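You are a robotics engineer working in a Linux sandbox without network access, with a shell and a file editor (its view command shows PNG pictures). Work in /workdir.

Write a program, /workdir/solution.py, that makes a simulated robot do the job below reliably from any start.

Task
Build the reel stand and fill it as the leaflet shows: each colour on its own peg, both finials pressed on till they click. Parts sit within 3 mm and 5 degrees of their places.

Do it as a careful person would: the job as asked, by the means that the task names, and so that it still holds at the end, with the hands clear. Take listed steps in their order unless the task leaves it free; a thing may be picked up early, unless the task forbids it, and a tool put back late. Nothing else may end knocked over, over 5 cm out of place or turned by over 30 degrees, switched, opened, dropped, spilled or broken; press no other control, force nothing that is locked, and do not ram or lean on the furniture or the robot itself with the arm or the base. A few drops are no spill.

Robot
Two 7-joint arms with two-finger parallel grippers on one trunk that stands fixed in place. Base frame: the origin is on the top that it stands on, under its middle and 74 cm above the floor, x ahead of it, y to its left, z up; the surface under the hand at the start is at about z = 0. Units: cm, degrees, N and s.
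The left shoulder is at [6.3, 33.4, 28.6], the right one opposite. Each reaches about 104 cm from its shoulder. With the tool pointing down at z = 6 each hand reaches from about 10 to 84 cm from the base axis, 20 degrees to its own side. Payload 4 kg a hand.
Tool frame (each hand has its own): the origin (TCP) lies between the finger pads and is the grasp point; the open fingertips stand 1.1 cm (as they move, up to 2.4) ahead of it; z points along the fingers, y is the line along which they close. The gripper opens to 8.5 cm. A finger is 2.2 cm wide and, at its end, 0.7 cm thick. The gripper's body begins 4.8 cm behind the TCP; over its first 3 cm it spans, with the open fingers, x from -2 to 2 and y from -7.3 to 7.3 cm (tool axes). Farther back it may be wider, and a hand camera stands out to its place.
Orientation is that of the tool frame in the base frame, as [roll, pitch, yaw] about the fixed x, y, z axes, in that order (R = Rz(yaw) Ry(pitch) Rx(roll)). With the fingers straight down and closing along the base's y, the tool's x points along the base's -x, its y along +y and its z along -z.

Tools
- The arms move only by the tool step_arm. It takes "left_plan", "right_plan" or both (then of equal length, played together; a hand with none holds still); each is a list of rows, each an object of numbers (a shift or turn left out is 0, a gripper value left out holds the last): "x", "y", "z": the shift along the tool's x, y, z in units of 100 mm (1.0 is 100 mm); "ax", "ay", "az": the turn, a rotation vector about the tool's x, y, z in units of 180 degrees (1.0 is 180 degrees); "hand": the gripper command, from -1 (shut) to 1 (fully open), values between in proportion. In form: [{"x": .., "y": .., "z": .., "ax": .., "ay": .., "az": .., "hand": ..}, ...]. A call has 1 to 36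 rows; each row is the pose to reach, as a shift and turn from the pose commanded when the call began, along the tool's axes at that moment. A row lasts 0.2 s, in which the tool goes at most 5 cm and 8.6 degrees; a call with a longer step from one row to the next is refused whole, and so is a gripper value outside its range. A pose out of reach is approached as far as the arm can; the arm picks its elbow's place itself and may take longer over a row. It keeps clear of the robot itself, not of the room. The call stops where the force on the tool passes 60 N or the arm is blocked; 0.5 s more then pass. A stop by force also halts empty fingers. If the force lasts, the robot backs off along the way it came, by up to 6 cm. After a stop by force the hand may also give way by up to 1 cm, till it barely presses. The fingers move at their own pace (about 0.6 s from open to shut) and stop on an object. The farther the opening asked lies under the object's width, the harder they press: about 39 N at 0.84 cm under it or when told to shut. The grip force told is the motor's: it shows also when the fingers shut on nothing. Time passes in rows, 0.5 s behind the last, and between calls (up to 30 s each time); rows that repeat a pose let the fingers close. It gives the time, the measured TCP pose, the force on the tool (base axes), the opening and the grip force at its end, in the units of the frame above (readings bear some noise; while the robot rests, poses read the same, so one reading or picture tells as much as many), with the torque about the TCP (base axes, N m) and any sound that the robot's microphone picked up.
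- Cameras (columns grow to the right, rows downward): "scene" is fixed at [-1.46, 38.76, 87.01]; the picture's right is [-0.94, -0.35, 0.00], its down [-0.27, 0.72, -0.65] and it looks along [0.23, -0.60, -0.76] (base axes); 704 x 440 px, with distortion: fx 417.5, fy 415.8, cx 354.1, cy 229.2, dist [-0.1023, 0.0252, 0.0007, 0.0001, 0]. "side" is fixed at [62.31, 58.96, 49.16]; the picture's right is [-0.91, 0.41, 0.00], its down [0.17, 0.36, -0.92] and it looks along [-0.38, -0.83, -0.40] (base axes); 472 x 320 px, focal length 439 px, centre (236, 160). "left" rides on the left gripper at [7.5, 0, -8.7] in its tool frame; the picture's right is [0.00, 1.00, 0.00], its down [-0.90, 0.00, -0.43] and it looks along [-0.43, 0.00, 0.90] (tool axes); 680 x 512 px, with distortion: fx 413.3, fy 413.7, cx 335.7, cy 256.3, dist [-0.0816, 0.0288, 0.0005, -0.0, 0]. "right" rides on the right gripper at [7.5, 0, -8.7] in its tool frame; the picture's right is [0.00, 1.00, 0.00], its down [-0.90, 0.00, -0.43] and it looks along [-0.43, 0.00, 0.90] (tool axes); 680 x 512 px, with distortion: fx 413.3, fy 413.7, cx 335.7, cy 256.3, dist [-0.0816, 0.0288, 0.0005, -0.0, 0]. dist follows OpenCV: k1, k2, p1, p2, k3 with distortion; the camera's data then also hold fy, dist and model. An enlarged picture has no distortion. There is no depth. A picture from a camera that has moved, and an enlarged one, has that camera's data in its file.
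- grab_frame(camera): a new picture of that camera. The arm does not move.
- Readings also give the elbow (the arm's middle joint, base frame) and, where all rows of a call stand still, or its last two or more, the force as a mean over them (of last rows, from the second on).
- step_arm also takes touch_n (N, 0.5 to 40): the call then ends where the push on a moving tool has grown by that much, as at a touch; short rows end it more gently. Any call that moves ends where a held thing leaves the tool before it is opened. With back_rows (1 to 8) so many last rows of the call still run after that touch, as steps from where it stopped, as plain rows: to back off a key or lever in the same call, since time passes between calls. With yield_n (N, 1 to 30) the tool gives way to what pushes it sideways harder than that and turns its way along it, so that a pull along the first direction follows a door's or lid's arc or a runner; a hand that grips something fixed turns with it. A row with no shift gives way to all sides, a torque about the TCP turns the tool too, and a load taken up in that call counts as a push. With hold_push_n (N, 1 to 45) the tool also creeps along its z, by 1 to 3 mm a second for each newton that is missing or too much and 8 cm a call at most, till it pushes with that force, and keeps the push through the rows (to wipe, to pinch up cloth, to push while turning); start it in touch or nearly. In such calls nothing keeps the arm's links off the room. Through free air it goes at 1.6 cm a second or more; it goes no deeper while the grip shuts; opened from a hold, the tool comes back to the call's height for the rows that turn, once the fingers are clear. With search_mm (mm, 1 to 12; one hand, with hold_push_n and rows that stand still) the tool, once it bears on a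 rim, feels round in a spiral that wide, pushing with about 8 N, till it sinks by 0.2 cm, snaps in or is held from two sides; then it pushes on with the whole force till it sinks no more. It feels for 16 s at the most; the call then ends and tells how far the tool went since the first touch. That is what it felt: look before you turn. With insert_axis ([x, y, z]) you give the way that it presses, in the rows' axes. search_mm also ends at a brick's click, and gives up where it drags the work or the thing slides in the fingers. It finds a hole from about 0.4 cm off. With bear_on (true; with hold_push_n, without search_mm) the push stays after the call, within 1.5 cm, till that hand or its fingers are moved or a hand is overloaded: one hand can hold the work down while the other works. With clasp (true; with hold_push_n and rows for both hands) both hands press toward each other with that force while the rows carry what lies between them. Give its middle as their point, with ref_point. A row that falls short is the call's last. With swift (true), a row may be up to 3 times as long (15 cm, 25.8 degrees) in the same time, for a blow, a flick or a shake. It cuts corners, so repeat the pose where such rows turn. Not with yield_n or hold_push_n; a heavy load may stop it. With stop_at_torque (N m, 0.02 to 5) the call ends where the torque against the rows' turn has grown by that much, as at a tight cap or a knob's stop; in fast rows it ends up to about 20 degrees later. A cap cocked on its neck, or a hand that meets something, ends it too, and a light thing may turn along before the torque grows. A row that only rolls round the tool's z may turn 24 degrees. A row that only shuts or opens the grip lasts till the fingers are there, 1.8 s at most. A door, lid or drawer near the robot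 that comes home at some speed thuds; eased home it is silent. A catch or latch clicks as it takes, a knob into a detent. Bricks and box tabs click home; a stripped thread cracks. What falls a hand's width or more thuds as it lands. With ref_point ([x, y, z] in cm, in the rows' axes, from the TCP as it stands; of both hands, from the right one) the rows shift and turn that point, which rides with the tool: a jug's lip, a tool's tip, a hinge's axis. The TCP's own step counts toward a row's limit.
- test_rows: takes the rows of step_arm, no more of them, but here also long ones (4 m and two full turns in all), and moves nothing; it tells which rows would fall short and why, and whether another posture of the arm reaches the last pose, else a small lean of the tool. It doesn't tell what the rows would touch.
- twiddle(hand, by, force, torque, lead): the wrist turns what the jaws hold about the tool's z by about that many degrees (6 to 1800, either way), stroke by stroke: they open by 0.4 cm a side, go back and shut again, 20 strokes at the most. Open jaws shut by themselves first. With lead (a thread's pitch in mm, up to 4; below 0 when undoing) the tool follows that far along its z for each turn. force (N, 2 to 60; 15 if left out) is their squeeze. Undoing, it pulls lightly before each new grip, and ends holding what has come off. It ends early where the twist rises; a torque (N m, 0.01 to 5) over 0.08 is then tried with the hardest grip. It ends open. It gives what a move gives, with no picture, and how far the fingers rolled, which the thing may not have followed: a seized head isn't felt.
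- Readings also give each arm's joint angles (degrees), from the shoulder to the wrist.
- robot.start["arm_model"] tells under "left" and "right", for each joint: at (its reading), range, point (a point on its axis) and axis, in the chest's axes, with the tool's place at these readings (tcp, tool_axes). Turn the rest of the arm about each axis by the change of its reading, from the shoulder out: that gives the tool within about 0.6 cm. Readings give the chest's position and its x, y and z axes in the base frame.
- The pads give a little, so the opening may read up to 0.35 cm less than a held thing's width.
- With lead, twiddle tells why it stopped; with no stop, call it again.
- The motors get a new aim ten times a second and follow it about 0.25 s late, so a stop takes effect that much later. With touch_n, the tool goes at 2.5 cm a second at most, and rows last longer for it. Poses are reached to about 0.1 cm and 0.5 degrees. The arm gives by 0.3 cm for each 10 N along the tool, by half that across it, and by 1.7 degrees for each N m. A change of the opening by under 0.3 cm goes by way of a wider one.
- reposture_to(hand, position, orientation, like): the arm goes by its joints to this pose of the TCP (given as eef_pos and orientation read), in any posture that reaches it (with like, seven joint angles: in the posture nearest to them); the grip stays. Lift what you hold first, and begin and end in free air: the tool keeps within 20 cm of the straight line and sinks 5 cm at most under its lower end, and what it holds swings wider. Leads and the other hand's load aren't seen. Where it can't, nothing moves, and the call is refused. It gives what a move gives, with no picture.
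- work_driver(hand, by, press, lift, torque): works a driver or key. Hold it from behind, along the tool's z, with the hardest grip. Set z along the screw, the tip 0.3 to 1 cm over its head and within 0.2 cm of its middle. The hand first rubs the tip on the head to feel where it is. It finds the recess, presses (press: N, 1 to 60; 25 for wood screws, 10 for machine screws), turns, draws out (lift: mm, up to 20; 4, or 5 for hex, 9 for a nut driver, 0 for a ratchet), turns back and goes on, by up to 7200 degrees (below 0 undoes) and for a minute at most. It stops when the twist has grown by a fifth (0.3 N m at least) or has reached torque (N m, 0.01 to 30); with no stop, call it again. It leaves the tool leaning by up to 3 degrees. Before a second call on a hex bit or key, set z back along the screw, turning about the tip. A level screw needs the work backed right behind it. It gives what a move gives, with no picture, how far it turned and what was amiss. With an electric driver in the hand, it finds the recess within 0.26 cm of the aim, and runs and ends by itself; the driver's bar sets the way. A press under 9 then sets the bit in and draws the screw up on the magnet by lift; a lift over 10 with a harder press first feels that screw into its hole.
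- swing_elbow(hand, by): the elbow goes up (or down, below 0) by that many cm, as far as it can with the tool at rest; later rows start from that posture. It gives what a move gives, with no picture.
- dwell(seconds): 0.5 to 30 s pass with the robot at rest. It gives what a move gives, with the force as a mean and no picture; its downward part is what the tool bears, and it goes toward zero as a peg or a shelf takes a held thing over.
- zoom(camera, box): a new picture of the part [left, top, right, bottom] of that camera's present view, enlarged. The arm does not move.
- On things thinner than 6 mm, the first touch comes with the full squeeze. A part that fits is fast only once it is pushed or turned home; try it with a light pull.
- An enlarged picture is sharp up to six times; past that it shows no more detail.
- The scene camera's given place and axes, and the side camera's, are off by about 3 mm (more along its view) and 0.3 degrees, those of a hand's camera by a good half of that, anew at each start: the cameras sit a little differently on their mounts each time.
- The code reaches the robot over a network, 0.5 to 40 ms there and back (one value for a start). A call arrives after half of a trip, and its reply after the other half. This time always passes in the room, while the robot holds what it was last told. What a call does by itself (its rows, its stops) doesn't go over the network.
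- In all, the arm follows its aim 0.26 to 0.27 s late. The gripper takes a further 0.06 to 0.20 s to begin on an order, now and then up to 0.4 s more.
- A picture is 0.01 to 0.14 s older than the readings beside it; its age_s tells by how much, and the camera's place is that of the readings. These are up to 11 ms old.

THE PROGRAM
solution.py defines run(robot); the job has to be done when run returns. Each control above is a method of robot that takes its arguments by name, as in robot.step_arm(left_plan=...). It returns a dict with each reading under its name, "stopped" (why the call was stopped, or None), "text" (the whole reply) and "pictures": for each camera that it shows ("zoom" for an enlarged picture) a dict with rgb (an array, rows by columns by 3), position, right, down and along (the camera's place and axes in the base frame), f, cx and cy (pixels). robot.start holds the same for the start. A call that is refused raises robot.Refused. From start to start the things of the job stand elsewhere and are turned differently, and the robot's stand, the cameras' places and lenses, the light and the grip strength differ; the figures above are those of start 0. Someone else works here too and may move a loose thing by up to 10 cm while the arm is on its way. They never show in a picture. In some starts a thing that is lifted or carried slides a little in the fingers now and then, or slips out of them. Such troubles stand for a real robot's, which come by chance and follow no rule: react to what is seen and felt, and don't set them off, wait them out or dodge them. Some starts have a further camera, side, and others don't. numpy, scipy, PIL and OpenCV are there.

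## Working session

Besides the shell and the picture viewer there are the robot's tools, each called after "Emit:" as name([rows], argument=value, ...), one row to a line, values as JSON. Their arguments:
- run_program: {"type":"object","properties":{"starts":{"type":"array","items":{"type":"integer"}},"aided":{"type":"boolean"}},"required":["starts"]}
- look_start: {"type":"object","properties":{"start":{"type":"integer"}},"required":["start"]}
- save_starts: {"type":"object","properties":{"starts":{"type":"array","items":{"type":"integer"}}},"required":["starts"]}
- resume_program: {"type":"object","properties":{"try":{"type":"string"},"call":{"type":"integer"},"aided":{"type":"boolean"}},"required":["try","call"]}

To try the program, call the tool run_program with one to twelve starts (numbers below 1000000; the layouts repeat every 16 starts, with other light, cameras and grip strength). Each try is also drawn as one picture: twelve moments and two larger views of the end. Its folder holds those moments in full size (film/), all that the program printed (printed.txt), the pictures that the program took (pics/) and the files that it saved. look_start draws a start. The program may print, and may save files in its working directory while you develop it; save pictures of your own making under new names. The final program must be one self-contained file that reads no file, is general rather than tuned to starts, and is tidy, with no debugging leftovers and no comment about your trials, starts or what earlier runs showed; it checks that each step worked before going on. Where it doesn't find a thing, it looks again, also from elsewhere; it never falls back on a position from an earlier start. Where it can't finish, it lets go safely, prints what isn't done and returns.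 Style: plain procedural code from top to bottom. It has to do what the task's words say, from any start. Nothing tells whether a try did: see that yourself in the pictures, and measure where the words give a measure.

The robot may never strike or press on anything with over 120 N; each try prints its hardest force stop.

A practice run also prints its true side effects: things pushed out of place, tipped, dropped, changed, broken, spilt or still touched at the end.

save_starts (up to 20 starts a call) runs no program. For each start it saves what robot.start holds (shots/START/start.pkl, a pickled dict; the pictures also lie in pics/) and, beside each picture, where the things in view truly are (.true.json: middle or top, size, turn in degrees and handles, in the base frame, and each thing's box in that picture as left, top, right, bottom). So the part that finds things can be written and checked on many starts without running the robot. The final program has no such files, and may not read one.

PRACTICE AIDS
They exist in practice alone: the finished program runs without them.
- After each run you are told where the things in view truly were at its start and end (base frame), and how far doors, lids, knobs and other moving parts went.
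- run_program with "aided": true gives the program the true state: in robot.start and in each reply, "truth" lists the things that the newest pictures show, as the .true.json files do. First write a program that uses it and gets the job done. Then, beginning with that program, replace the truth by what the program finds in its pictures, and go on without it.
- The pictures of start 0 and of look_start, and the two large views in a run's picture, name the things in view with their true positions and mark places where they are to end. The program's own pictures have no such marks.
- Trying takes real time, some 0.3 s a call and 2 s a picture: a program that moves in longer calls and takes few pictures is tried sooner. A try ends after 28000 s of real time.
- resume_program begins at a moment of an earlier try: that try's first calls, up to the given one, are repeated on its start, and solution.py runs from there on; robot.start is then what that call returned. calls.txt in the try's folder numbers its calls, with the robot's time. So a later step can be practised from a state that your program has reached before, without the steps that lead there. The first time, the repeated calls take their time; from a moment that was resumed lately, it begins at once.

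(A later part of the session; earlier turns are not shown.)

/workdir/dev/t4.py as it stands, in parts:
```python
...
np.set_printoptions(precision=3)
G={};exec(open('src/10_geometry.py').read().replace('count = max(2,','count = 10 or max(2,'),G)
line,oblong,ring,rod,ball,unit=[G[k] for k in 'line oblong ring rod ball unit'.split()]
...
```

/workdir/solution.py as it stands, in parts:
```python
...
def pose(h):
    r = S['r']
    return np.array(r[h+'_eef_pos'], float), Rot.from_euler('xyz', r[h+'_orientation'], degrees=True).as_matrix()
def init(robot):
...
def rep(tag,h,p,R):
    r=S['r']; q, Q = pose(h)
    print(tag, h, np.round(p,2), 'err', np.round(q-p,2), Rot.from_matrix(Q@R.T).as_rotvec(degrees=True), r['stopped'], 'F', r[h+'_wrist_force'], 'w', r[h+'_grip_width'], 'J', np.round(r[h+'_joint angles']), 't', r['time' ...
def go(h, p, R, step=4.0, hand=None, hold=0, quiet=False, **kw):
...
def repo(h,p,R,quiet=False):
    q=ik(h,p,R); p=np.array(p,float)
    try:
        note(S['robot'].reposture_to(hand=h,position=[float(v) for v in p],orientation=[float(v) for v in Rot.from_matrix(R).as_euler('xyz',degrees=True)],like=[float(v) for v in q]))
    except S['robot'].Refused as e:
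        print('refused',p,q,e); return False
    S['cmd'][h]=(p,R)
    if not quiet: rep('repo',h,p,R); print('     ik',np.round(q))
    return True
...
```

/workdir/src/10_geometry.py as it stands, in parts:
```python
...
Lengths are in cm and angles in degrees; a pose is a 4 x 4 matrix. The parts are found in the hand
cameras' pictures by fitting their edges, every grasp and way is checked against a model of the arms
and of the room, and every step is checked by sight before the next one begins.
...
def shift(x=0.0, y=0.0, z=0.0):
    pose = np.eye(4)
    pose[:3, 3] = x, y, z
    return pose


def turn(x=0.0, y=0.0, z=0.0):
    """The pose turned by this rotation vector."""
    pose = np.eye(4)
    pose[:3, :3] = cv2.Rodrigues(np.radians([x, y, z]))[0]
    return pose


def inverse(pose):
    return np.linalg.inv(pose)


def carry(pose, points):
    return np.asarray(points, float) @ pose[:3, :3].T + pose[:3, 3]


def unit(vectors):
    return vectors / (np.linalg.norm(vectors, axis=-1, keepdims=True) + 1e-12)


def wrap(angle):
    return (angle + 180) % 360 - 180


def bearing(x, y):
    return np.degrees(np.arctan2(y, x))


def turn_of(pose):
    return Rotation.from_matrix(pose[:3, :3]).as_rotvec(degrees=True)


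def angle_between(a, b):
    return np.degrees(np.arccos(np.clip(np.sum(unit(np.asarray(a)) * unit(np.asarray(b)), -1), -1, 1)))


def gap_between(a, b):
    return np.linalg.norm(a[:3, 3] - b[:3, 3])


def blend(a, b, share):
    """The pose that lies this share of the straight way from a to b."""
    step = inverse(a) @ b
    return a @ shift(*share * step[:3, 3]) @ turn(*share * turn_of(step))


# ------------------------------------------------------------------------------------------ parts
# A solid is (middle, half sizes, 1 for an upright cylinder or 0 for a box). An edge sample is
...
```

View /workdir/view/a.png

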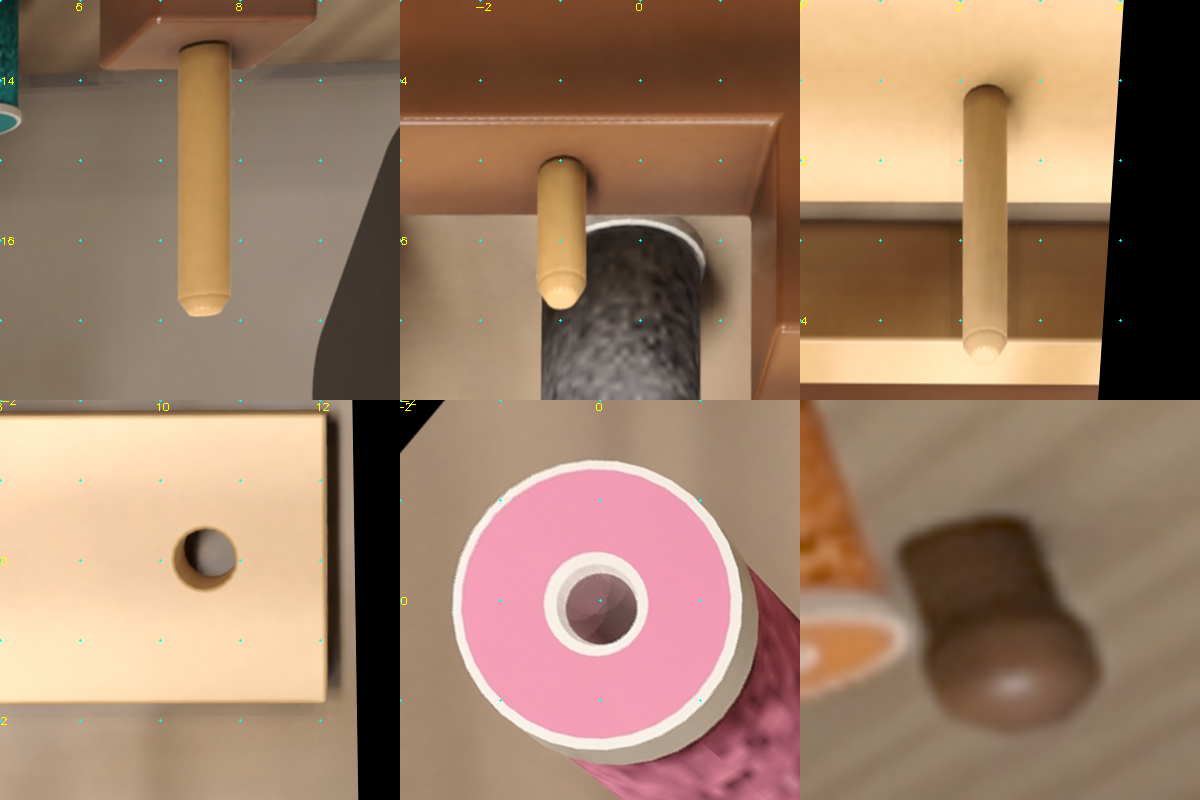

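```bash
cd /workdir; python3 - <<'E'
s=open('src/10_geometry.py').read()
s=s[:s.index("# ------------------------------------------------------------------------------------------ parts")]
open('src/10_geometry.py','w').write(s)
E
cat > src/15_parts.py <<'E'
# ------------------------------------------------------------------------------------------ parts
# A solid is (middle, half sizes, 1 for an upright cylinder or 0 for a box). An edge sample is (point,
# direction, radius, shade): with a radius it stands for the outline of a round thing about that point,
# and its shade tells which side is the lighter one, if that is known.
# The stand's x runs to the right and its y to the back, as seen from its front.

COLOURS = (("red", "orange", "yellow", "green"),
           ("teal", "blue", "purple", "pink"),
           ("white", "grey", "brown", "black"))
SLOT_X, SLOT_FLOOR, BASE_TOP = 10.5, 0.8, 1.8
STEPS = ((4.0, 7.5), (-1.0, 5.0), (-6.0, 2.5))
POST_Y, POST_TOP, PIN_TOP, PIN_LENGTH = 7.5, 13.5, 16.8, 1.7
PEGS_X = (-6.9, -2.3, 2.3, 6.9)
RAIL_TOP, PEG_TOP, BAR_TOP, REEL_TOP, REEL_RADIUS = 1.2, 4.4, 2.2, 4.4, 1.45
KNOB_Z, KNOB_RADIUS, NECK_RADIUS = 1.9, 1.05, 0.9


def box(x0, x1, y0, y1, z0, z1):
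    return [(x0 + x1) / 2, (y0 + y1) / 2, (z0 + z1) / 2, (x1 - x0) / 2, (y1 - y0) / 2, (z1 - z0) / 2, 0]


def cylinder(x, y, radius, z0, z1):
    return [x, y, (z0 + z1) / 2, radius, radius, (z1 - z0) / 2, 1]


def line(a, b, spacing=0.4, radius=0.0, shade=0):
    a, b = np.array(a, float), np.array(b, float)
    count = max(2, int(round(np.linalg.norm(b - a) / spacing)))
    return np.array([[*a + (i + 0.5) / count * (b - a), *unit(b - a), radius, shade] for i in range(count)])


def oblong(x0, x1, y0, y1, z, shade=0):
    corners = [(x0, y0, z), (x1, y0, z), (x1, y1, z), (x0, y1, z)]
    return np.vstack([line(corners[i - 1], corners[i], 0.5 if size > 6 else 0.25, shade=shade)
                      for i, size in enumerate((y1 - y0, x1 - x0) * 2)])


def ring(x, y, z, radius, count, shade=0):
    return np.array([[x + radius * np.cos(a), y + radius * np.sin(a), z, -np.sin(a), np.cos(a), 0, 0, shade]
                     for a in np.arange(count) * 2 * np.pi / count])


def rod(x, y, radius, z0, z1):
    return np.vstack([line((x, y, z0), (x, y, z1), 0.25, side * radius) for side in (-1, 1)])


def ball(z, radius, count):
    return np.array([[0, 0, z, *unit(np.array([np.cos(a), np.sin(a), 0.8 * np.cos(7 * a)])), radius, 0]
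                     for a in np.arange(count) * 2 * np.pi / count])


SOLIDS = {
    "base": np.array([box(-12.5, 12.5, -9.7, 9.7, 0, BASE_TOP)]),
    "cheek": np.array([box(-0.9, 0.9, y - 2.5, 8.5, 0, z) for y, z in STEPS]
                      + [box(-0.9, 0.9, 6.5, 8.5, 0, POST_TOP), cylinder(0, POST_Y, 0.3, POST_TOP, PIN_TOP)]
                      + [cylinder(0, y, 0.3, z, z + PIN_LENGTH) for y, z in STEPS]),
    "rail": np.array([box(-12, 12, -1.8, 1.8, 0, RAIL_TOP)]
                     + [cylinder(x, 0, 0.275, RAIL_TOP, PEG_TOP) for x in PEGS_X]),
    "bar": np.array([box(-12, 12, -0.9, 0.9, 0, BAR_TOP)]),
    "reel": np.array([cylinder(0, 0, 1.38, 0, REEL_TOP), cylinder(0, 0, REEL_RADIUS, 4.2, REEL_TOP)]),
    "finial": np.array([cylinder(0, 0, KNOB_RADIUS, 0, KNOB_Z + KNOB_RADIUS)]),
}
EDGES = {
    "base": np.vstack([oblong(-12.5, 12.5, -9.7, 9.7, BASE_TOP, 1)]
                      + [oblong(x - 0.96, x + 0.96, -8.56, 8.56, BASE_TOP, -1) for x in (-SLOT_X, SLOT_X)]),
    "cheek": np.vstack([oblong(-0.9, 0.9, y - 2.5, y + 2.5, z) for y, z in STEPS]
                       + [oblong(-0.9, 0.9, 6.5, 8.5, POST_TOP), rod(0, POST_Y, 0.3, POST_TOP, PIN_TOP - 0.3)]
                       + [rod(0, y, 0.3, z, z + PIN_LENGTH - 0.3) for y, z in STEPS]
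                       + [line((x, y, low), (x, y, high)) for x in (-0.9, 0.9)
                          for y, low, high in ((-8.5, 0.5, 2.5), (-3.5, 2.5, 5.0), (1.5, 5.0, 7.5),
                                               (6.5, 7.5, POST_TOP), (8.5, 0.5, POST_TOP))]),
    "rail": np.vstack([oblong(-12, 12, -1.8, 1.8, RAIL_TOP)]
                      + [ring(x, 0, RAIL_TOP, 0.38, 12, -1) for x in (-SLOT_X, SLOT_X)]
                      + [rod(x, 0, 0.275, RAIL_TOP, PEG_TOP - 0.3) for x in PEGS_X]),
    "bar": np.vstack([oblong(-12, 12, -0.9, 0.9, BAR_TOP)]
                     + [ring(x, 0, BAR_TOP, 0.38, 16, -1) for x in (-SLOT_X, SLOT_X)]),
    "reel": np.vstack([ring(0, 0, REEL_TOP, REEL_RADIUS, 40, 1), ring(0, 0, REEL_TOP, 1.35, 40, -1),
                       ring(0, 0, REEL_TOP, 0.52, 20, 1), ring(0, 0, REEL_TOP, 0.39, 20, -1),
                       ring(0, 0, 0.2, 1.39, 32, -1), rod(0, 0, 1.39, 0.5, 3.9)]),
    "finial": np.vstack([ball(KNOB_Z, KNOB_RADIUS, 48), rod(0, 0, NECK_RADIUS, 0.1, 1.3)]),
}

E
cat > src/20_arms.py <<'E'
# ------------------------------------------------------------------------------------------ arm model

SIDES = {"left": 1, "right": -1}
OTHER = {"left": "right", "right": "left"}
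UPPER_ARM, FOREARM, HAND_LENGTH, FULL_OPENING = 42.08, 31.44, 30.95, 8.5
JOINT_LOW = np.array([-165, -35, -170, 14, -120, 14, -167])
JOINT_HIGH = np.array([165, 110, 170, 141, 120, 113, 167])
DOWNWARD = turn(x=180)
MOUNT = shift(7.5, 0, -8.7) @ turn(y=-25.5) @ turn(z=90)
TRUNK = np.array([cylinder(0, 0, 6.0, 0, 11), box(-11, 5, -4, 4, 6, 13), cylinder(-1, 0, 3.5, 0, 100)]
                 + [cylinder(6, y, 5.0, 0, 22) for y in (-33, 33)]
                 + [cylinder(6, y, 7.5, 21, 34) for y in (-33, 33)])

# What is known of the arms, of the parts, and of the room around them.
ARMS, THINGS, WORLD = {}, [], {}


def shoulder(hand):
    return np.array([6.0, 33.0 * SIDES[hand], 28.6])


def tool_pose(point, heading, pitch=0.0):
    """The tool with its camera toward heading; with a pitch of 25 the camera looks straight down."""
    return shift(*point) @ turn(z=heading) @ turn(y=-pitch) @ DOWNWARD


def postures(hand, poses):
    """Joint angles, elbows and wrists for these tool poses, with the elbow up."""
    wrist = poses[:, :3, 3] - HAND_LENGTH * poses[:, :3, 2]
    reach = wrist - shoulder(hand)
    length = np.linalg.norm(reach, axis=1)
    bend = np.arccos(np.clip((length ** 2 - UPPER_ARM ** 2 - FOREARM ** 2) / (2 * UPPER_ARM * FOREARM), -1, 1))
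    swing = np.arctan2(reach[:, 1], reach[:, 0])
    lean = np.arccos(reach[:, 2] / length) - np.arctan2(FOREARM * np.sin(bend), UPPER_ARM + FOREARM * np.cos(bend))
    outward, up = np.c_[np.cos(swing), np.sin(swing), 0 * swing], np.array([0, 0, 1.0])
    elbow = shoulder(hand) + UPPER_ARM * (np.sin(lean)[:, None] * outward + np.cos(lean)[:, None] * up)
    along = np.sin(lean + bend)[:, None] * outward + np.cos(lean + bend)[:, None] * up
    across = np.cross(up, outward)
    rest = np.stack([np.cross(across, along), across, along], 1) @ poses[:, :3, :3]
    side = SIDES[hand]
    joints = np.c_[-side * swing, lean, 0 * swing, bend, side * np.arctan2(rest[:, 1, 2], rest[:, 0, 2]),
                   np.arccos(np.clip(rest[:, 2, 2], -1, 1)), side * np.arctan2(-rest[:, 2, 1], rest[:, 2, 0])]
    return np.degrees(joints), elbow, wrist


def joint_room(hand, poses):
    """For each pose, how many degrees the tightest joint has left."""
    joints = postures(hand, poses)[0]
    return np.minimum(joints - JOINT_LOW, JOINT_HIGH - joints).min(1)


def fingertip(opening):
    """How far the fingertips stand ahead of the tool's origin."""
    return np.sqrt(5.715 ** 2 - (opening / 2 - 0.5) ** 2) - 3.27


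def finger_balls(opening):
    """The fingers and the palm as balls (middle, radius) in the tool's frame."""
    half, tip = opening / 2, fingertip(opening)
    finger = [[x, half + 0.35, tip - z, 0.35] for x in (-0.8, 0, 0.8) for z in np.linspace(0.3, 3.4, 6)]
    finger += [[x, half + 0.95, tip - z, 0.4] for x in (-0.4, 0.4) for z in np.linspace(1.0, 3.6, 5)]
    for x in (-1, 0, 1):
        finger += [[0.7 * x, half + y, tip - z, 0.7] for y, z in ((0.7, 4.4), (1.7, 4.9))]
        for s in np.linspace(0, 1, 5):
            finger.append([(0.7 + 0.6 * s) * x, (half + 2.6) * (1 - s) + 6.2 * s, tip - 5.2 - 4.5 * s, 0.75])
            finger.append([(0.9 + 0.4 * s) * x, (half + 0.4) * (1 - s) + 1.4 * s, tip - 5.6 - 4.0 * s, 0.7])
    finger = np.array(finger)
    palm = [[0, y, z, 1.7] for y, z in ((-0.8, -6.5), (0.8, -6.5), (-2.6, -8.5), (2.6, -8.5))]
    return np.vstack([finger, finger * [1, -1, 1, 1], palm])


HAND_BALLS = np.array([[0, 0, -z, 4.7] for z in (12.5, 16, 20, 24)]
                      + [[-4.2, y, -z, 1.7] for y in (-0.8, 0.8) for z in (9.2, 11.4)]
                      + [[8.1, 0, -10, 2.7], [5.3, 0, -11.4, 1.5], [0, 0, -28, 6], [0, 0, -31, 7]]
                      + [[5.6, y, -15.5, 3.6] for y in (-2.2, 2.2)])


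def part_balls(kind):
    """Balls that fill a part, in its own frame."""
    balls = []
    for solid in SOLIDS[kind]:
        radius = solid[3:6].min()
        spans = [np.linspace(radius - half, half - radius, int(np.ceil((half - radius) / 0.7)) + 1)
                 for half in solid[3:6]]
        balls += [[*solid[:3] + offset, radius] for offset in np.stack(np.meshgrid(*spans), -1).reshape(-1, 3)]
    return np.array(balls)


def carried_balls(pose, balls):
    return np.c_[carry(pose, balls[:, :3]), balls[:, 3]]


def link_middles(hand, elbows, wrists):
    shares = np.linspace(0, 1, 7)[1:, None, None]
    return np.concatenate([shoulder(hand) + shares * (elbows - shoulder(hand)),
                           elbows + shares * (wrists - elbows)]).swapaxes(0, 1)


def arm_balls(hand):
    """The whole arm as it stands now."""
    arm, pose = ARMS[hand], hand_pose(hand)
    links = link_middles(hand, arm["elbow"][None], carry(pose, [[0, 0, -HAND_LENGTH]]))[0]
    gripper = np.vstack([HAND_BALLS, [[0, y, z, 3.5] for y in (-4, 4) for z in (-1, -6)]])
    return np.vstack([np.c_[links, np.full(len(links), 6.5)], carried_balls(pose, gripper)])


def distance_to(pose, solids, points):
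    """The distance of each point from the nearest of these solids."""
    local = (points - pose[:3, 3]) @ pose[:3, :3]
    nearest = np.full(points.shape[:-1], np.inf)
    for solid in solids:
        x, y, z = (np.abs(local[..., i] - solid[i]) for i in range(3))
        outside = [np.hypot(x, y) - solid[3], z - solid[5]] if solid[6] else [x - solid[3], y - solid[4], z - solid[5]]
        distance = np.sqrt(sum(np.maximum(o, 0) ** 2 for o in outside)) + np.minimum(np.maximum.reduce(outside), 0)
        nearest = np.minimum(nearest, distance)
    return nearest


def bodies(but=()):
    """Pose and solids of every part that stands or lies somewhere."""
    return [(thing["pose"], SOLIDS[thing["kind"]]) for thing in THINGS
            if thing["state"] in ("loose", "placed") and not any(thing is one for one in but)]


def clearance(hand, poses, opening, load=None, but=()):
    """For each pose, how near arm, hand and load come to anything (6 at most)."""
    balls = np.vstack([finger_balls(opening), HAND_BALLS] + ([] if load is None else [load]))
    _, elbows, wrists = postures(hand, poses)
    links = link_middles(hand, elbows, wrists)
    points = np.concatenate([balls[:, :3] @ poses[:, :3, :3].swapaxes(1, 2) + poses[:, None, :3, 3], links], 1)
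    radii = np.broadcast_to(np.r_[balls[:, 3], np.full(links.shape[1], 6.5)], points.shape[:2])
    gaps = np.where(radii > 0.45, np.minimum(points[..., 2] - radii, 6.0), 6.0)
    obstacles = bodies(but) + WORLD["room"] + [(np.eye(4), solid[None]) for solid in TRUNK]
    obstacles += [(np.eye(4), np.array([cylinder(x, y, r, z - 0.8 * r, z + 0.8 * r)]))
                  for x, y, z, r in arm_balls(OTHER[hand]) if OTHER[hand] not in but]
    for pose, solids in obstacles:
        middles, spans = carry(pose, solids[:, :3]), solids[:, 3:6] @ np.abs(pose[:3, :3]).T
        low, high, slack = (middles - spans).min(0), (middles + spans).max(0), radii + gaps.min(1, keepdims=True)
        near = np.logical_and.reduce([(points[..., i] + slack > low[i]) & (points[..., i] - slack < high[i])
                                      for i in range(3)])
        gaps[near] = np.minimum(gaps[near], distance_to(pose, solids, points[near]) - radii[near])
    return gaps.min(1)


# ------------------------------------------------------------------------------------------ moving


def note(reply):
    """Takes the readings of a reply into what is known of the arms."""
    for hand, arm in ARMS.items():
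        arm["reading"] = shift(*reply[hand + "_eef_pos"])
        arm["reading"][:3, :3] = Rotation.from_euler("xyz", reply[hand + "_orientation"], degrees=True).as_matrix()
        arm.update(joints=np.array(reply[hand + "_joint angles"]), elbow=np.array(reply[hand + "_elbow"]),
                   opening=reply[hand + "_grip_width"], force=np.array(reply[hand + "_wrist_force"]))
    return reply


def hand_pose(hand):
    """The tool's pose in the frame in which its camera sees the parts."""
    return shift(*-ARMS[hand]["bias"]) @ ARMS[hand]["reading"]


def follow(robot, hand, poses, opening=None, **options):
    """Moves through these poses, one to a row, and gives the last reply."""
    arm = ARMS[hand]
    for first in range(0, len(poses), 36):
        rows = []
        for pose in poses[first:first + 36]:
            aim = shift(*arm["bias"]) @ pose
            step = inverse(arm["aim"]) @ aim
            rows.append(dict(zip(("x", "y", "z", "ax", "ay", "az"), np.r_[step[:3, 3] / 10, turn_of(step) / 180].tolist())))
            if opening is not None:
                rows[-1]["hand"] = float(np.clip(2 * opening / FULL_OPENING - 1, -1, 1))
        reply = note(robot.step_arm(**{hand + "_plan": rows}, **options))
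        short = gap_between(aim, arm["reading"]) > 1.5 or np.linalg.norm(turn_of(inverse(aim) @ arm["reading"])) > 4
        if reply["stopped"] or short:
            arm["aim"] = arm["reading"]
            break
        arm["aim"] = aim
    return reply


def aimed_pose(hand):
    return shift(*-ARMS[hand]["bias"]) @ ARMS[hand]["aim"]


def paced(poses, pace):
    """Rows along a chain of poses that start and end gently and go pace cm a row at most."""
    costs = [max(gap_between(a, b) / pace, np.linalg.norm(turn_of(inverse(a) @ b)) / min(8.0, 4 * pace))
             for a, b in zip(poses, poses[1:])]
    marks = np.r_[0, np.cumsum(np.array(costs) + 1e-6)]
    count = 1
    while True:
        speeds = np.minimum(1, np.minimum(np.arange(count) + 0.7, np.arange(count)[::-1] + 0.5) / 3)
        if speeds.sum() >= marks[-1]:
            break
        count += 1
    places = np.interp(np.cumsum(speeds) / speeds.sum() * marks[-1], marks, np.arange(len(marks)))
    before = np.minimum(places.astype(int), len(poses) - 2)
    return [blend(poses[i], poses[i + 1], place - i) for i, place in zip(before, places)]


def glide(robot, hand, goal, pace=2.0, **options):
    """Moves straight to the goal."""
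    return follow(robot, hand, paced([aimed_pose(hand), goal], pace), **options)


def set_opening(robot, hand, opening):
    return follow(robot, hand, [aimed_pose(hand)] * 3, opening)


def settle(robot, hand, goal, like=None):
    """Goes to a pose by the joints, which ends more exactly than rows do. False if the arm can't."""
    arm = ARMS[hand]
    aim = shift(*arm["bias"]) @ goal
    try:
        reply = note(robot.reposture_to(
            hand=hand, position=aim[:3, 3].tolist(), like=(arm["joints"] if like is None else like).tolist(),
            orientation=Rotation.from_matrix(aim[:3, :3]).as_euler("xyz", degrees=True).tolist()))
    except robot.Refused:
        return False
    arm["aim"] = arm["reading"] if reply["stopped"] else aim
    return not reply["stopped"]


def to_polar(hand, pose, last_joint):
    """A pose as bearing and distance from the arm's foot, height, two tilts, and spin as the wrist counts it."""
    x, y, _ = pose[:3, 3] - shoulder(hand)
    local = turn(z=-bearing(x, y)) @ pose
    tilt = unit(np.cross([0, 0, -1.0], local[:3, 2])) * angle_between([0, 0, -1.0], local[:3, 2])
    spin = bearing(*(turn(*-tilt) @ local)[:2, 0])
    near = -SIDES[hand] * last_joint
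    return np.array([bearing(x, y), np.hypot(x, y), pose[2, 3], tilt[0], tilt[1], near + wrap(spin - near)])


def from_polar(hand, polar):
    return (shift(*shoulder(hand)[:2]) @ turn(z=polar[0]) @ shift(polar[1], 0, polar[2])
            @ turn(polar[3], polar[4]) @ turn(z=polar[5]) @ DOWNWARD)


def load_balls(hand):
    thing = ARMS[hand]["holds"]
    return None if thing is None else carried_balls(thing["in_hand"], part_balls(thing["kind"]))


def plan_way(hand, goal):
    """Legs (up, over, down) of the lowest way to the goal that is free, or None."""
    start, opening, load = aimed_pose(hand), ARMS[hand]["opening"], load_balls(hand)
    a = to_polar(hand, start, ARMS[hand]["joints"][6])
    b = to_polar(hand, goal, postures(hand, goal[None])[0][0, 6])
    ends = np.minimum(clearance(hand, np.array([start, goal]), opening, load), 0.4) - 0.3
    least_room = min(joint_room(hand, start[None])[0] - 1, -3)
    count = int(max(gap_between(start, goal) / 2, np.abs(b - a)[[0, 3, 4, 5]].max() / 6)) + 2
    shares = np.linspace(0, 1, count)
    detours = sorted(((rise, bulge) for rise in range(0, 36, 4) for bulge in (0, 8, -8, 16, -16)),
                     key=lambda detour: detour[0] + 1.5 * abs(detour[1]))
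    best = (0.3, None)
    for rise, bulge in detours:
        over = a + shares[:, None] * (b - a)
        over[:, 1] += bulge * np.sin(np.pi * shares)
        over[:, 2] = max(a[2], b[2]) + rise
        up, down = (np.linspace(p, q, int(abs(q[2] - p[2]) / 2) + 2) for p, q in ((a, over[0]), (over[-1], b)))
        legs = [np.array([from_polar(hand, polar) for polar in leg]) for leg in (up, over, down)]
        if joint_room(hand, np.concatenate(legs)).min() < least_room:
            continue
        gap = clearance(hand, legs[1], opening, load).min()
        if gap > best[0] and all(clearance(hand, legs[i], opening, load).min() >= ends[i // 2] for i in (0, 2)):
            best = (gap, legs)
            if gap >= 2:
                break
    return best[1]


def travel(robot, hand, goal):
    """Goes to the goal on a free way. False if there is none, or if the arm doesn't arrive."""
    legs = plan_way(hand, goal)
    if legs is None:
        return False
    pace = 4.0 if ARMS[hand]["holds"] is None else 3.0
    reply = follow(robot, hand, [row for leg in legs for row in paced(leg, pace)])
    return not reply["stopped"] and gap_between(hand_pose(hand), goal) < 1.0

E
cat > src/30_pictures.py <<'E'
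# ------------------------------------------------------------------------------------------ pictures


def make_view(hand, picture):
    told = shift(*picture["position"])
    told[:3, :3] = Rotation.from_matrix(np.c_[picture["right"], picture["down"], picture["along"]]).as_matrix()
    view = {"hand": hand, "rgb": np.ascontiguousarray(picture["rgb"], np.uint8), "told": told,
            "focal": np.array([picture["f"], picture.get("fy", picture["f"])]),
            "middle": np.array([picture["cx"], picture["cy"]]), "dist": np.array(picture.get("dist", np.zeros(5)), float),
            "opening": ARMS[hand]["opening"], "other_arm": arm_balls(OTHER[hand])}
    return calibrated(view)


def calibrated(view):
    arm = ARMS[view["hand"]]
    view["camera"] = shift(*arm["offset"]) @ view["told"] @ arm["mount"]
    view["tool"] = shift(*arm["offset"]) @ view["told"] @ inverse(MOUNT)
    return view


def look(robot, hand):
    """A picture of this hand's camera, once the arm is at rest."""
    note(robot.dwell(seconds=0.5))
    view = make_view(hand, robot.grab_frame(camera=hand)["pictures"][hand])
    ARMS[hand]["bias"] = ARMS[hand]["reading"][:3, 3] - view["tool"][:3, 3]
    return view


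def look_closer(robot, view, points):
    """An enlarged picture of the part of the present view that holds these points."""
    height, width = view["rgb"].shape[:2]
    size = np.array([width, height])
    pixels = np.clip(project(view, points), 0, size)
    half = size / 2 * np.clip(((pixels.max(0) - pixels.min(0) + 30) / size).max(), 0.25, 1)
    middle = np.clip((pixels.max(0) + pixels.min(0)) / 2, half, size - half)
    reply = robot.zoom(camera=view["hand"], box=np.r_[middle - half, middle + half].astype(int).tolist())
    return make_view(view["hand"], reply["pictures"]["zoom"])


def to_pixels(view, points):
    """Pixels of points given in the camera's frame."""
    depth = np.maximum(points[..., 2], 0.01)
    x, y = np.clip(points[..., 0] / depth, -3, 3), np.clip(points[..., 1] / depth, -3, 3)
    k1, k2, p1, p2, k3 = view["dist"]
    square = np.minimum(x * x + y * y, 1.6)
    gain = 1 + square * (k1 + square * (k2 + square * k3))
    return np.stack([x * gain + 2 * p1 * x * y + p2 * (square + 2 * x * x),
                     y * gain + p1 * (square + 2 * y * y) + 2 * p2 * x * y], -1) * view["focal"] + view["middle"]


def project(view, points):
    return to_pixels(view, carry(inverse(view["camera"]), points))


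def in_picture(view, pixels, border=4):
    height, width = view["rgb"].shape[:2]
    return (pixels >= border).all(-1) & (pixels < np.array([width, height]) - 1 - border).all(-1)


def sample(image, pixels, method=cv2.INTER_LINEAR):
    grid = pixels.reshape(-1, pixels.shape[-2], 2).astype(np.float32)
    values = cv2.remap(image, grid, None, method, borderMode=cv2.BORDER_REPLICATE)
    return values.reshape(pixels.shape[:-1] + image.shape[2:]).astype(np.float32)


def behind_solids(eye, points, pose, solids, margin):
    """Which points these solids, grown by the margin, hide from the eye."""
    back = inverse(pose)
    start = carry(back, points)
    ray = carry(back, eye) - start
    ray = np.where(np.abs(ray) < 1e-9, 1e-9, ray)
    hidden = np.zeros(len(points), bool)
    for solid in solids:
        offset, half = start - solid[:3], solid[3:6] + margin
        bounds = np.stack([(-half - offset) / ray, (half - offset) / ray])
        enter, leave = bounds.min(0).max(1), bounds.max(0).min(1)
        if solid[6]:
            a, b = (ray[:, :2] ** 2).sum(1), (ray[:, :2] * offset[:, :2]).sum(1)
            root = np.sqrt(np.maximum(b * b - a * ((offset[:, :2] ** 2).sum(1) - half[0] ** 2), 0))
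            enter, leave = np.maximum(enter, (-b - root) / a), np.minimum(leave, (-b + root) / a)
        hidden |= np.maximum(enter, 0) < np.minimum(leave, 1)
    return hidden


def behind_balls(eye, points, balls):
    ray, middles = points - eye, balls[:, :3] - eye
    along, square = ray @ middles.T, (ray ** 2).sum(1)[:, None]
    share = np.clip(along / square, 0, 1)
    return ((middles ** 2).sum(1) - 2 * share * along + share ** 2 * square < balls[:, 3] ** 2).any(1)


def in_sight(view, points, others):
    """Which points lie in the picture and behind neither the robot nor the other bodies."""
    eye = view["camera"][:3, 3]
    fingers = carried_balls(view["tool"], finger_balls(view["opening"]) + [0, 0, 0, 0.13])
    shown = in_picture(view, project(view, points)) & ~behind_balls(eye, points, np.vstack([fingers, view["other_arm"]]))
    for pose, solids, margin in others + [(np.eye(4), TRUNK, -0.3)]:
        shown[shown] = ~behind_solids(eye, points[shown], pose, solids, margin)
    return shown


# ------------------------------------------------------------------------------------------ fitting edges


def edge_points(edges, pose):
    """Points and directions of edge samples in a camera's frame, given the part's pose in that frame."""
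    points, directions = carry(pose, edges[:, :3]), edges[:, 3:6] @ pose[:3, :3].T
    return points + edges[:, 6:7] * unit(np.cross(points, directions)), directions


def shown_edges(view, kind, pose, others):
    """The edge samples of a part that this view should show."""
    edges = EDGES[kind]
    points = carry(view["camera"], edge_points(edges, inverse(view["camera"]) @ pose)[0])
    others = [(place, solids, 0.04) for place, solids in others]
    if kind == "finial":
        knob = np.r_[carry(pose, [0, 0, KNOB_Z]), KNOB_RADIUS - 0.03][None]
        neck = np.array([cylinder(0, 0, NECK_RADIUS, 0, KNOB_Z)])
        return edges[in_sight(view, points, others + [(pose, neck, -0.03)])
                     & ~behind_balls(view["camera"][:3, 3], points, knob)]
    return edges[in_sight(view, points, others + [(pose, SOLIDS[kind], -0.015)])]


def find_edges(view, edges, pose, reach):
    """For each sample the picture's edge within reach (pixels): its pixel, its normal and its strength."""
    points, directions = edge_points(edges, pose)
    pixels = to_pixels(view, points)
    along = unit(to_pixels(view, points + 0.01 * directions) - pixels)
    normals = np.c_[along[:, 1], -along[:, 0]]
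    steps = np.arange(-np.ceil(reach) - 1.5, np.ceil(reach) + 1.6, 0.5)
    grid = pixels[:, None] + steps[None, :, None] * normals[:, None]
    profile = np.sqrt(sum(sample(view["rgb"], grid + side * along[:, None], cv2.INTER_CUBIC)
                          for side in (-1.5, -0.5, 0.5, 1.5)) / 4 + 10)
    slope, steps = profile[:, 3:] - profile[:, :-3], steps[3:] - 0.75
    strength = np.linalg.norm(slope, axis=2) * (edges[:, 7:8] * slope.sum(2) >= 0)
    before, peak, after = strength[:, :-2], strength[:, 1:-1], strength[:, 2:]
    merit = np.minimum(peak, 2.5) * ((peak >= before) & (peak > after)) / (1 + (steps[1:-1] / reach) ** 2)
    rows, best = np.arange(len(edges)), merit.argmax(1)
    before, peak, after = before[rows, best], peak[rows, best], after[rows, best]
    offsets = steps[1:-1][best] + 0.25 * np.clip((after - before) / (2 * peak - before - after + 1e-6), -1, 1)
    return pixels + offsets[:, None] * normals, normals, np.where(merit[rows, best] > 0, peak, 0)


def fit_edges(sightings, spread, reaches):
    """Finds the numbers (near zero, by spread) that lay edges best on pictures.

    A sighting is (view, edges, function from the numbers to the edges' pose in the camera's frame); reaches
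    are the distances in cm over which edges are sought, round by round. Gives the numbers, their
    uncertainty, and the share and the count of the samples that lie on an edge.
    """
    sightings = [sighting for sighting in sightings if len(sighting[1])]
    spread = np.array(spread, float)
    free = np.flatnonzero(spread)
    numbers, doubt = np.zeros(len(spread)), spread.copy()
    if not sightings:
        return numbers, doubt, 0.0, 0
    scales = [view["focal"][0] / np.median(carry(place(numbers), edges[:, :3])[:, 2]) for view, edges, place in sightings]
    for reach in reaches:
        found = [find_edges(view, edges, place(numbers), max(2.0, reach * scale))
                 for (view, edges, place), scale in zip(sightings, scales)]

        def misses(values):
            return np.concatenate([((to_pixels(view, edge_points(edges, place(values))[0]) - pixels) * normals).sum(1)
                                   for (view, edges, place), (pixels, normals, _) in zip(sightings, found)])

        trust = np.clip((np.concatenate([strength for _, _, strength in found]) - 0.2) / 0.6, 0, 1)
        scale = np.concatenate([np.full(len(edges), s) for (_, edges, _), s in zip(sightings, scales)])
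        miss = misses(numbers)
        slopes = np.stack([(misses(numbers + 1e-3 * np.eye(len(spread))[i]) - miss) / 1e-3 for i in free], 1)
        noise, change = np.maximum(0.6, 0.02 * scale), np.zeros(len(free))
        for narrowing in (1, 0.5, 0.3, 0.2, 0.2):
            width = np.maximum(noise, narrowing * reach * scale)
            weights = trust / (1 + ((miss + slopes @ change) / width) ** 2) ** 1.5 / noise ** 2
            normal = slopes.T @ (slopes * weights[:, None]) + np.diag(spread[free] ** -2.0)
            change = -np.linalg.solve(normal, slopes.T @ (weights * miss) + numbers[free] / spread[free] ** 2)
        numbers[free] += change
    doubt[free] = np.sqrt(np.diag(np.linalg.inv(normal)))
    hits = trust * (np.abs(misses(numbers)) < np.maximum(1.0, 0.04 * scale))
    return numbers, doubt, hits.mean(), hits.sum()


def nudged(pose, numbers, pivot):
    """The pose shifted and turned along the axes of the pivot frame."""
    return pivot @ shift(*numbers[:3]) @ turn(*numbers[3:6]) @ inverse(pivot) @ pose


def fit_parts(views, parts, others, pivot, spread, reaches):
    """Fits parts (kind, pose) that move as one. Gives their motion, its doubt, and the share and count of hits."""
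    motion = np.eye(4)
    for rounds in (reaches, reaches[-2:]):
        sightings = []
        for view in views:
            back = inverse(view["camera"])
            for kind, pose in parts:
                mates = [(motion @ place, SOLIDS[mate]) for mate, place in parts if place is not pose]
                sightings.append((view, shown_edges(view, kind, motion @ pose, others + mates),
                                  lambda numbers, back=back, pose=motion @ pose, pivot=motion @ pivot:
                                  back @ nudged(pose, numbers, pivot)))
        numbers, doubt, share, count = fit_edges(sightings, spread, rounds)
        motion = nudged(motion, numbers, motion @ pivot)
    return motion, doubt, share, count

E
cat > dev/wrap.py <<'E'


# ---- practice wrapper (not part of the final program)
import pickle as _pickle, time as _time, sys as _sys
_run = run
class _Rec:
    def __init__(s, robot):
        s.r = robot; s.start = robot.start; s.Refused = robot.Refused; s.n = 0
        s.f = open('log.pkl', 'wb'); s.t = open('trace.txt', 'w'); s.put('start', {}, robot.start)
    def put(s, name, kw, r):
        q = r
        if isinstance(r, dict):
            q = dict(r); q['pictures'] = {c: dict(p, rgb=cv2.imencode('.png', p['rgb'])[1]) for c, p in r['pictures'].items()}
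        _pickle.dump((name, kw, q), s.f); s.f.flush()
    def __getattr__(s, name):
        def call(**kw):
            s.n += 1
            who = '/'.join(_sys._getframe(i).f_code.co_name for i in (3, 2, 1))
            try: r = getattr(s.r, name)(**kw)
            except s.r.Refused as e:
                s.put(name, kw, str(e)); s.t.write('%d %s %s REFUSED %s\n' % (s.n, who, name, e)); raise
            s.put(name, kw, r)
            h = kw.get('hand') or kw.get('camera') or ('left' if 'left_plan' in kw else 'right' if 'right_plan' in kw else s.__dict__.get('h', 'left')); s.h = h
            if 'time' in r:
                extra = [l for l in r['text'].split('\n') if not l.startswith(('left', 'right', 'chest', 'time'))]
                s.t.write('%d t%.0f %s %s p%s F%s w%.2f g%.0f J%s %s %s\n' % (s.n, r['time'], who, h[0], r[h+'_eef_pos'], r[h+'_wrist_force'], r[h+'_grip_width'], r[h+'_grip_force'], [round(v) for v in r[h+'_joint angles']], r['stopped'] or '', extra or ''))
            else: s.t.write('%d %s %s %s\n' % (s.n, who, name, h[0]))
            s.t.flush()
            return r
        return call
def run(robot):
    global _REC
    np.set_printoptions(precision=2, suppress=True, linewidth=200)
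    _REC = _Rec(robot); t = _time.time(); c = _time.process_time()
    try: _run(_REC)
    finally: print('real %.0f s, cpu %.0f s' % (_time.time()-t, _time.process_time()-c))
def dbg(*a):
    _REC.t.write('   # ' + ' '.join('%.2f' % v if isinstance(v, float) else str(v) for v in a) + '\n'); _REC.t.flush()
E
cat > dev/build.py <<'E'
"""build.py [final | extra.py]: src/*.py -> core.py and solution.py"""
import glob,sys,re
src='\n\n\n'.join(open(f).read().strip('\n') for f in sorted(glob.glob('/workdir/src/*.py')))+'\n'
open('/workdir/dev/core.py','w').write(src+"\ndef dbg(*a):\n    if VERBOSE: print('  #',*['%.2f' % v if isinstance(v, float) else v for v in a])\nVERBOSE=True\n")
if sys.argv[1:]==['final']:
    src=re.sub(r'^ *dbg\(.*\n','',src,flags=re.M)
else:
    src+=''.join(open(f).read() for f in sys.argv[1:])+open('/workdir/dev/wrap.py').read()
compile(src,'solution.py','exec')
open('/workdir/solution.py','w').write(src)
E
cat > src/80_begin.py <<'E'
def begin(reply):
    THINGS.clear()
    WORLD.update(room=[], views=[])
    for hand in SIDES:
        ARMS[hand] = {"bias": np.zeros(3), "offset": np.zeros(3), "mount": np.eye(4), "holds": None}
    note(reply)
    for arm in ARMS.values():
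        arm["aim"] = arm["home"] = arm["reading"]
E
cat > dev/x_survey.py <<'E'
def run(robot):
    begin(robot.start)
    B=[t for t in robot.start['truth'] if 'base' in t['name']][0]['centre']
    def go(h,T):
        ok=travel(robot,h,T)
        if not ok: print('failed',h,T[:3,3],joint_room(h,T[None]),clearance(h,T[None],8.5))
        return ok
    h='left'
    for dy,hd,pt in ((18,90,5),(40,90,10),(20,0,10)):
        if go(h,tool_pose((34,B[1]+dy,38),hd,pt)): look(robot,h)
    go(h,tool_pose((14,62,44),75,0))
    h='right'
    y0=min(ARMS[h]['reading'][1,3]+8,-24)
    for y in (y0,y0+22):
        if go(h,tool_pose((36,y,38),90,8)): look(robot,h)
    if go(h,tool_pose((40,B[1]-20,36),0,15)): look(robot,h)
    if go(h,tool_pose((38,B[1]-12,36),-100,5)): look(robot,h)
E
python3 dev/build.py dev/x_survey.py
```

```text
(no output)
```

Emit:
run_program(starts=[4,10], aided=true)

```text
start 4: the program ran to its end; ended at 0 s after 0 calls; force stops 0; side effects: none; picture: runs/007_start4/film.png
truly, at the start (base frame, cm): reel stand base middle [24.8, -34.1, 0.9], turned -79.0 degrees; stepped cheek middle [28.3, -52.1, 8.4], turned -95.0 degrees; stepped cheek middle [28.6, -57.1, 8.4], turned -90.0 degrees; peg rail middle [35.9, -15.9, 2.2], turned 3.0 degrees; peg rail middle [54.1, -9.1, 2.2], turned -177.0 degrees; peg rail middle [18.8, 2.1, 2.2], turned -169.0 degrees; white thread reel middle [32.3, -83.2, 2.2], turned 64.0 degrees; grey thread reel middle [47.1, -74.7, 2.2], turned 31.0 degrees; brown thread reel middle [41.7, -45.4, 2.2], turned 94.0 degrees; black thread reel middle [47.8, -58.9, 2.2], turned 142.0 degrees; teal thread reel middle [11.2, -83.4, 2.2], turned -106.0 degrees; blue thread reel middle [1.5, -63.9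, 2.2], turned -113.0 degrees; purple thread reel middle [26.1, -73.9, 2.2], turned -149.0 degrees; pink thread reel middle [42.5, -54.0, 2.2], turned 176.0 degrees; red thread reel middle [41.2, -64.9, 2.2], turned -160.0 degrees; orange thread reel middle [29.6, -63.5, 2.2], turned 91.0 degrees
truly, at the end (base frame, cm): reel stand base middle [24.8, -34.1, 0.9], turned -79.0 degrees; stepped cheek middle [28.3, -52.1, 8.4], turned -95.0 degrees; stepped cheek middle [28.6, -57.1, 8.4], turned -90.0 degrees; peg rail middle [35.9, -15.9, 2.2], turned 3.0 degrees; peg rail middle [54.1, -9.1, 2.2], turned -177.0 degrees; peg rail middle [18.8, 2.1, 2.2], turned -169.0 degrees; white thread reel middle [32.3, -83.2, 2.2], turned 64.0 degrees; grey thread reel middle [47.1, -74.7, 2.2], turned 31.0 degrees; brown thread reel middle [41.7, -45.4, 2.2], turned 94.0 degrees; black thread reel middle [47.8, -58.9, 2.2], turned 142.0 degrees; teal thread reel middle [11.2, -83.4, 2.2], turned -106.0 degrees; blue thread reel middle [1.5, -63.9, 2.2], turned -113.0 degrees; purple thread reel middle [26.1, -73.9, 2.2], turned -149.0 degrees; pink thread reel middle [42.5, -54.0, 2.2], turned 176.0 degrees; red thread reel middle [41.2, -64.9, 2.2], turned -160.0 degrees; orange thread reel middle [29.6, -63.5, 2.2], turned 91.0 degrees
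failed left [ 34.  -16.1  38. ] [0.6] [-6.82]
failed left [34.   5.9 38. ] [16.55] [-5.15]
failed left [ 34.  -14.1  38. ] [21.16] [-5.82]
failed left [14. 62. 44.] [15.17] [-4.89]
failed right [ 36.   -70.17  38.  ] [11.13] [-5.72]
failed right [ 36.   -48.17  38.  ] [21.92] [-4.92]
failed right [ 40.  -54.1  36. ] [38.26] [-4.9]
failed right [ 38.  -46.1  36. ] [30.5] [-4.9]
real 1 s, cpu 1 s

start 10: the program ran to its end; ended at 0 s after 0 calls; force stops 0; side effects: none; picture: runs/007_start10/film.png
truly, at the start (base frame, cm): reel stand base middle [34.9, 17.1, 0.9], turned -85.0 degrees; stepped cheek middle [26.3, -0.9, 8.4], turned -104.0 degrees; stepped cheek middle [27.5, -10.8, 8.4], turned -115.0 degrees; peg rail middle [36.1, 34.1, 2.2], turned -2.0 degrees; peg rail middle [39.2, 56.0, 2.2], turned 5.0 degrees; peg rail middle [22.2, 42.7, 2.2], turned -169.0 degrees; white thread reel middle [10.0, -22.3, 2.2], turned 65.0 degrees; grey thread reel middle [6.5, -12.8, 2.2], turned -135.0 degrees; brown thread reel middle [38.9, -26.9, 2.2], turned -7.0 degrees; black thread reel middle [43.0, -16.7, 2.2], turned -117.0 degrees; teal thread reel middle [44.5, -32.5, 2.2], turned -6.0 degrees; blue thread reel middle [52.6, -16.7, 2.2], turned -94.0 degrees; purple thread reel middle [33.8, -25.3, 2.2], turned 178.0 degrees; pink thread reel middle [6.5, 10.3, 2.2], turned 127.0 degrees; red thread reel middle [18.9, 10.1, 2.2], turned -25.0 degrees; orange thread reel middle [65.5, -18.7, 2.2], turned -70.0 degrees
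truly, at the end (base frame, cm): reel stand base middle [34.9, 17.1, 0.9], turned -85.0 degrees; stepped cheek middle [26.3, -0.9, 8.4], turned -104.0 degrees; stepped cheek middle [27.5, -10.8, 8.4], turned -115.0 degrees; peg rail middle [36.1, 34.1, 2.2], turned -2.0 degrees; peg rail middle [39.2, 56.0, 2.2], turned 5.0 degrees; peg rail middle [22.2, 42.7, 2.2], turned -169.0 degrees; white thread reel middle [10.0, -22.3, 2.2], turned 65.0 degrees; grey thread reel middle [6.5, -12.8, 2.2], turned -135.0 degrees; brown thread reel middle [38.9, -26.9, 2.2], turned -7.0 degrees; black thread reel middle [43.0, -16.7, 2.2], turned -117.0 degrees; teal thread reel middle [44.5, -32.5, 2.2], turned -6.0 degrees; blue thread reel middle [52.6, -16.7, 2.2], turned -94.0 degrees; purple thread reel middle [33.8, -25.3, 2.2], turned 178.0 degrees; pink thread reel middle [6.5, 10.3, 2.2], turned 127.0 degrees; red thread reel middle [18.9, 10.1, 2.2], turned -25.0 degrees; orange thread reel middle [65.5, -18.7, 2.2], turned -70.0 degrees
failed left [34.  35.1 38. ] [26.] [-4.91]
failed left [34.  57.1 38. ] [32.39] [-4.9]
failed left [34.  37.1 38. ] [23.46] [-5.03]
failed left [14. 62. 44.] [15.17] [-4.89]
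failed right [ 36. -24.  38.] [27.88] [-4.89]
failed right [36. -2. 38.] [30.33] [-5.04]
failed right [40.  -2.9 36. ] [39.72] [-5.03]
failed right [38.   5.1 36. ] [15.69] [-5.79]
real 1 s, cpu 1 s
```

```bash
cd /workdir; python3 - <<'E'
s=open('src/20_arms.py').read()
s=s.replace("np.concatenate([shoulder(hand) + shares * (elbows - shoulder(hand)),","np.concatenate([shoulder(hand) + shares[2:] * (elbows - shoulder(hand)),")
open('src/20_arms.py','w').write(s)
E
cat > dev/mock.py <<'E'
import sys; sys.path.insert(0,'/workdir/dev')
import core, pickle, json, numpy as np
from core import *
np.set_printoptions(precision=2,suppress=True,linewidth=200)
class Mock:
    class Refused(Exception): pass
    def __init__(s,n):
        s.start=pickle.load(open(f'/workdir/shots/{n}/start.pkl','rb'))
        s.start['truth']=json.load(open(f'/workdir/shots/{n}/pics/000_scene.true.json'))['things']
        s.r=dict(s.start); s.T={}
        for h in SIDES:
            T=shift(*s.r[h+'_eef_pos']);T[:3,:3]=Rotation.from_euler('xyz',s.r[h+'_orientation'],degrees=True).as_matrix();s.T[h]=T
    def set(s,h,T):
        s.T[h]=T;q,e,w=postures(h,T[None]);s.r=dict(s.r)
        assert abs(q[0,6]-s.r[h+'_joint angles'][6])<100,('q7 jump',q,s.r[h+'_joint angles'])
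        s.r.update({h+'_eef_pos':list(T[:3,3]),h+'_orientation':list(Rotation.from_matrix(T[:3,:3]).as_euler('xyz',degrees=True)),h+'_joint angles':list(q[0]),h+'_elbow':list(e[0])})
    def step_arm(s,**kw):
        for h in SIDES:
            T0=s.T[h]
            for r in kw.get(h+'_plan',[]):
                T=T0@shift(r['x']*10,r['y']*10,r['z']*10)@turn(r['ax']*180,r['ay']*180,r['az']*180)
                assert gap_between(T,s.T[h])<5 and np.linalg.norm(turn_of(inverse(T)@s.T[h]))<8.6
                s.set(h,T); s.r['time']+=.2
                if 'hand' in r: s.r[h+'_grip_width']=(r['hand']+1)*4.25
        return s.r
    def dwell(s,**k): return s.r
    def grab_frame(s,camera):
        C=s.T[camera]@MOUNT
        return {'pictures':{camera:dict(s.start['pictures'][camera],position=C[:3,3],right=C[:3,0],down=C[:3,1],along=C[:3,2])}}
if __name__=='__main__':
    exec(open(sys.argv[1]).read(),core.__dict__)
    for n in range(16):
        m=Mock(n);core.run(m);print(n,round(m.r['time']))
E
sed -i 's/((18,90,5),(40,90,10),(20,0,10))/((22,90,0),(40,90,10),(22,0,10))/' dev/x_survey.py
python3 dev/build.py dev/x_survey.py; time python3 dev/mock.py dev/x_survey.py | tr '\n' ';'
```

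```text
0 38;1 39;2 36;3 37;4 39;5 36;6 39;7 39;8 37;9 38;10 32;11 36;12 36;13 32;14 36;15 32;
real	0m4.352s
user	0m4.219s
sys	0m0.123s
```

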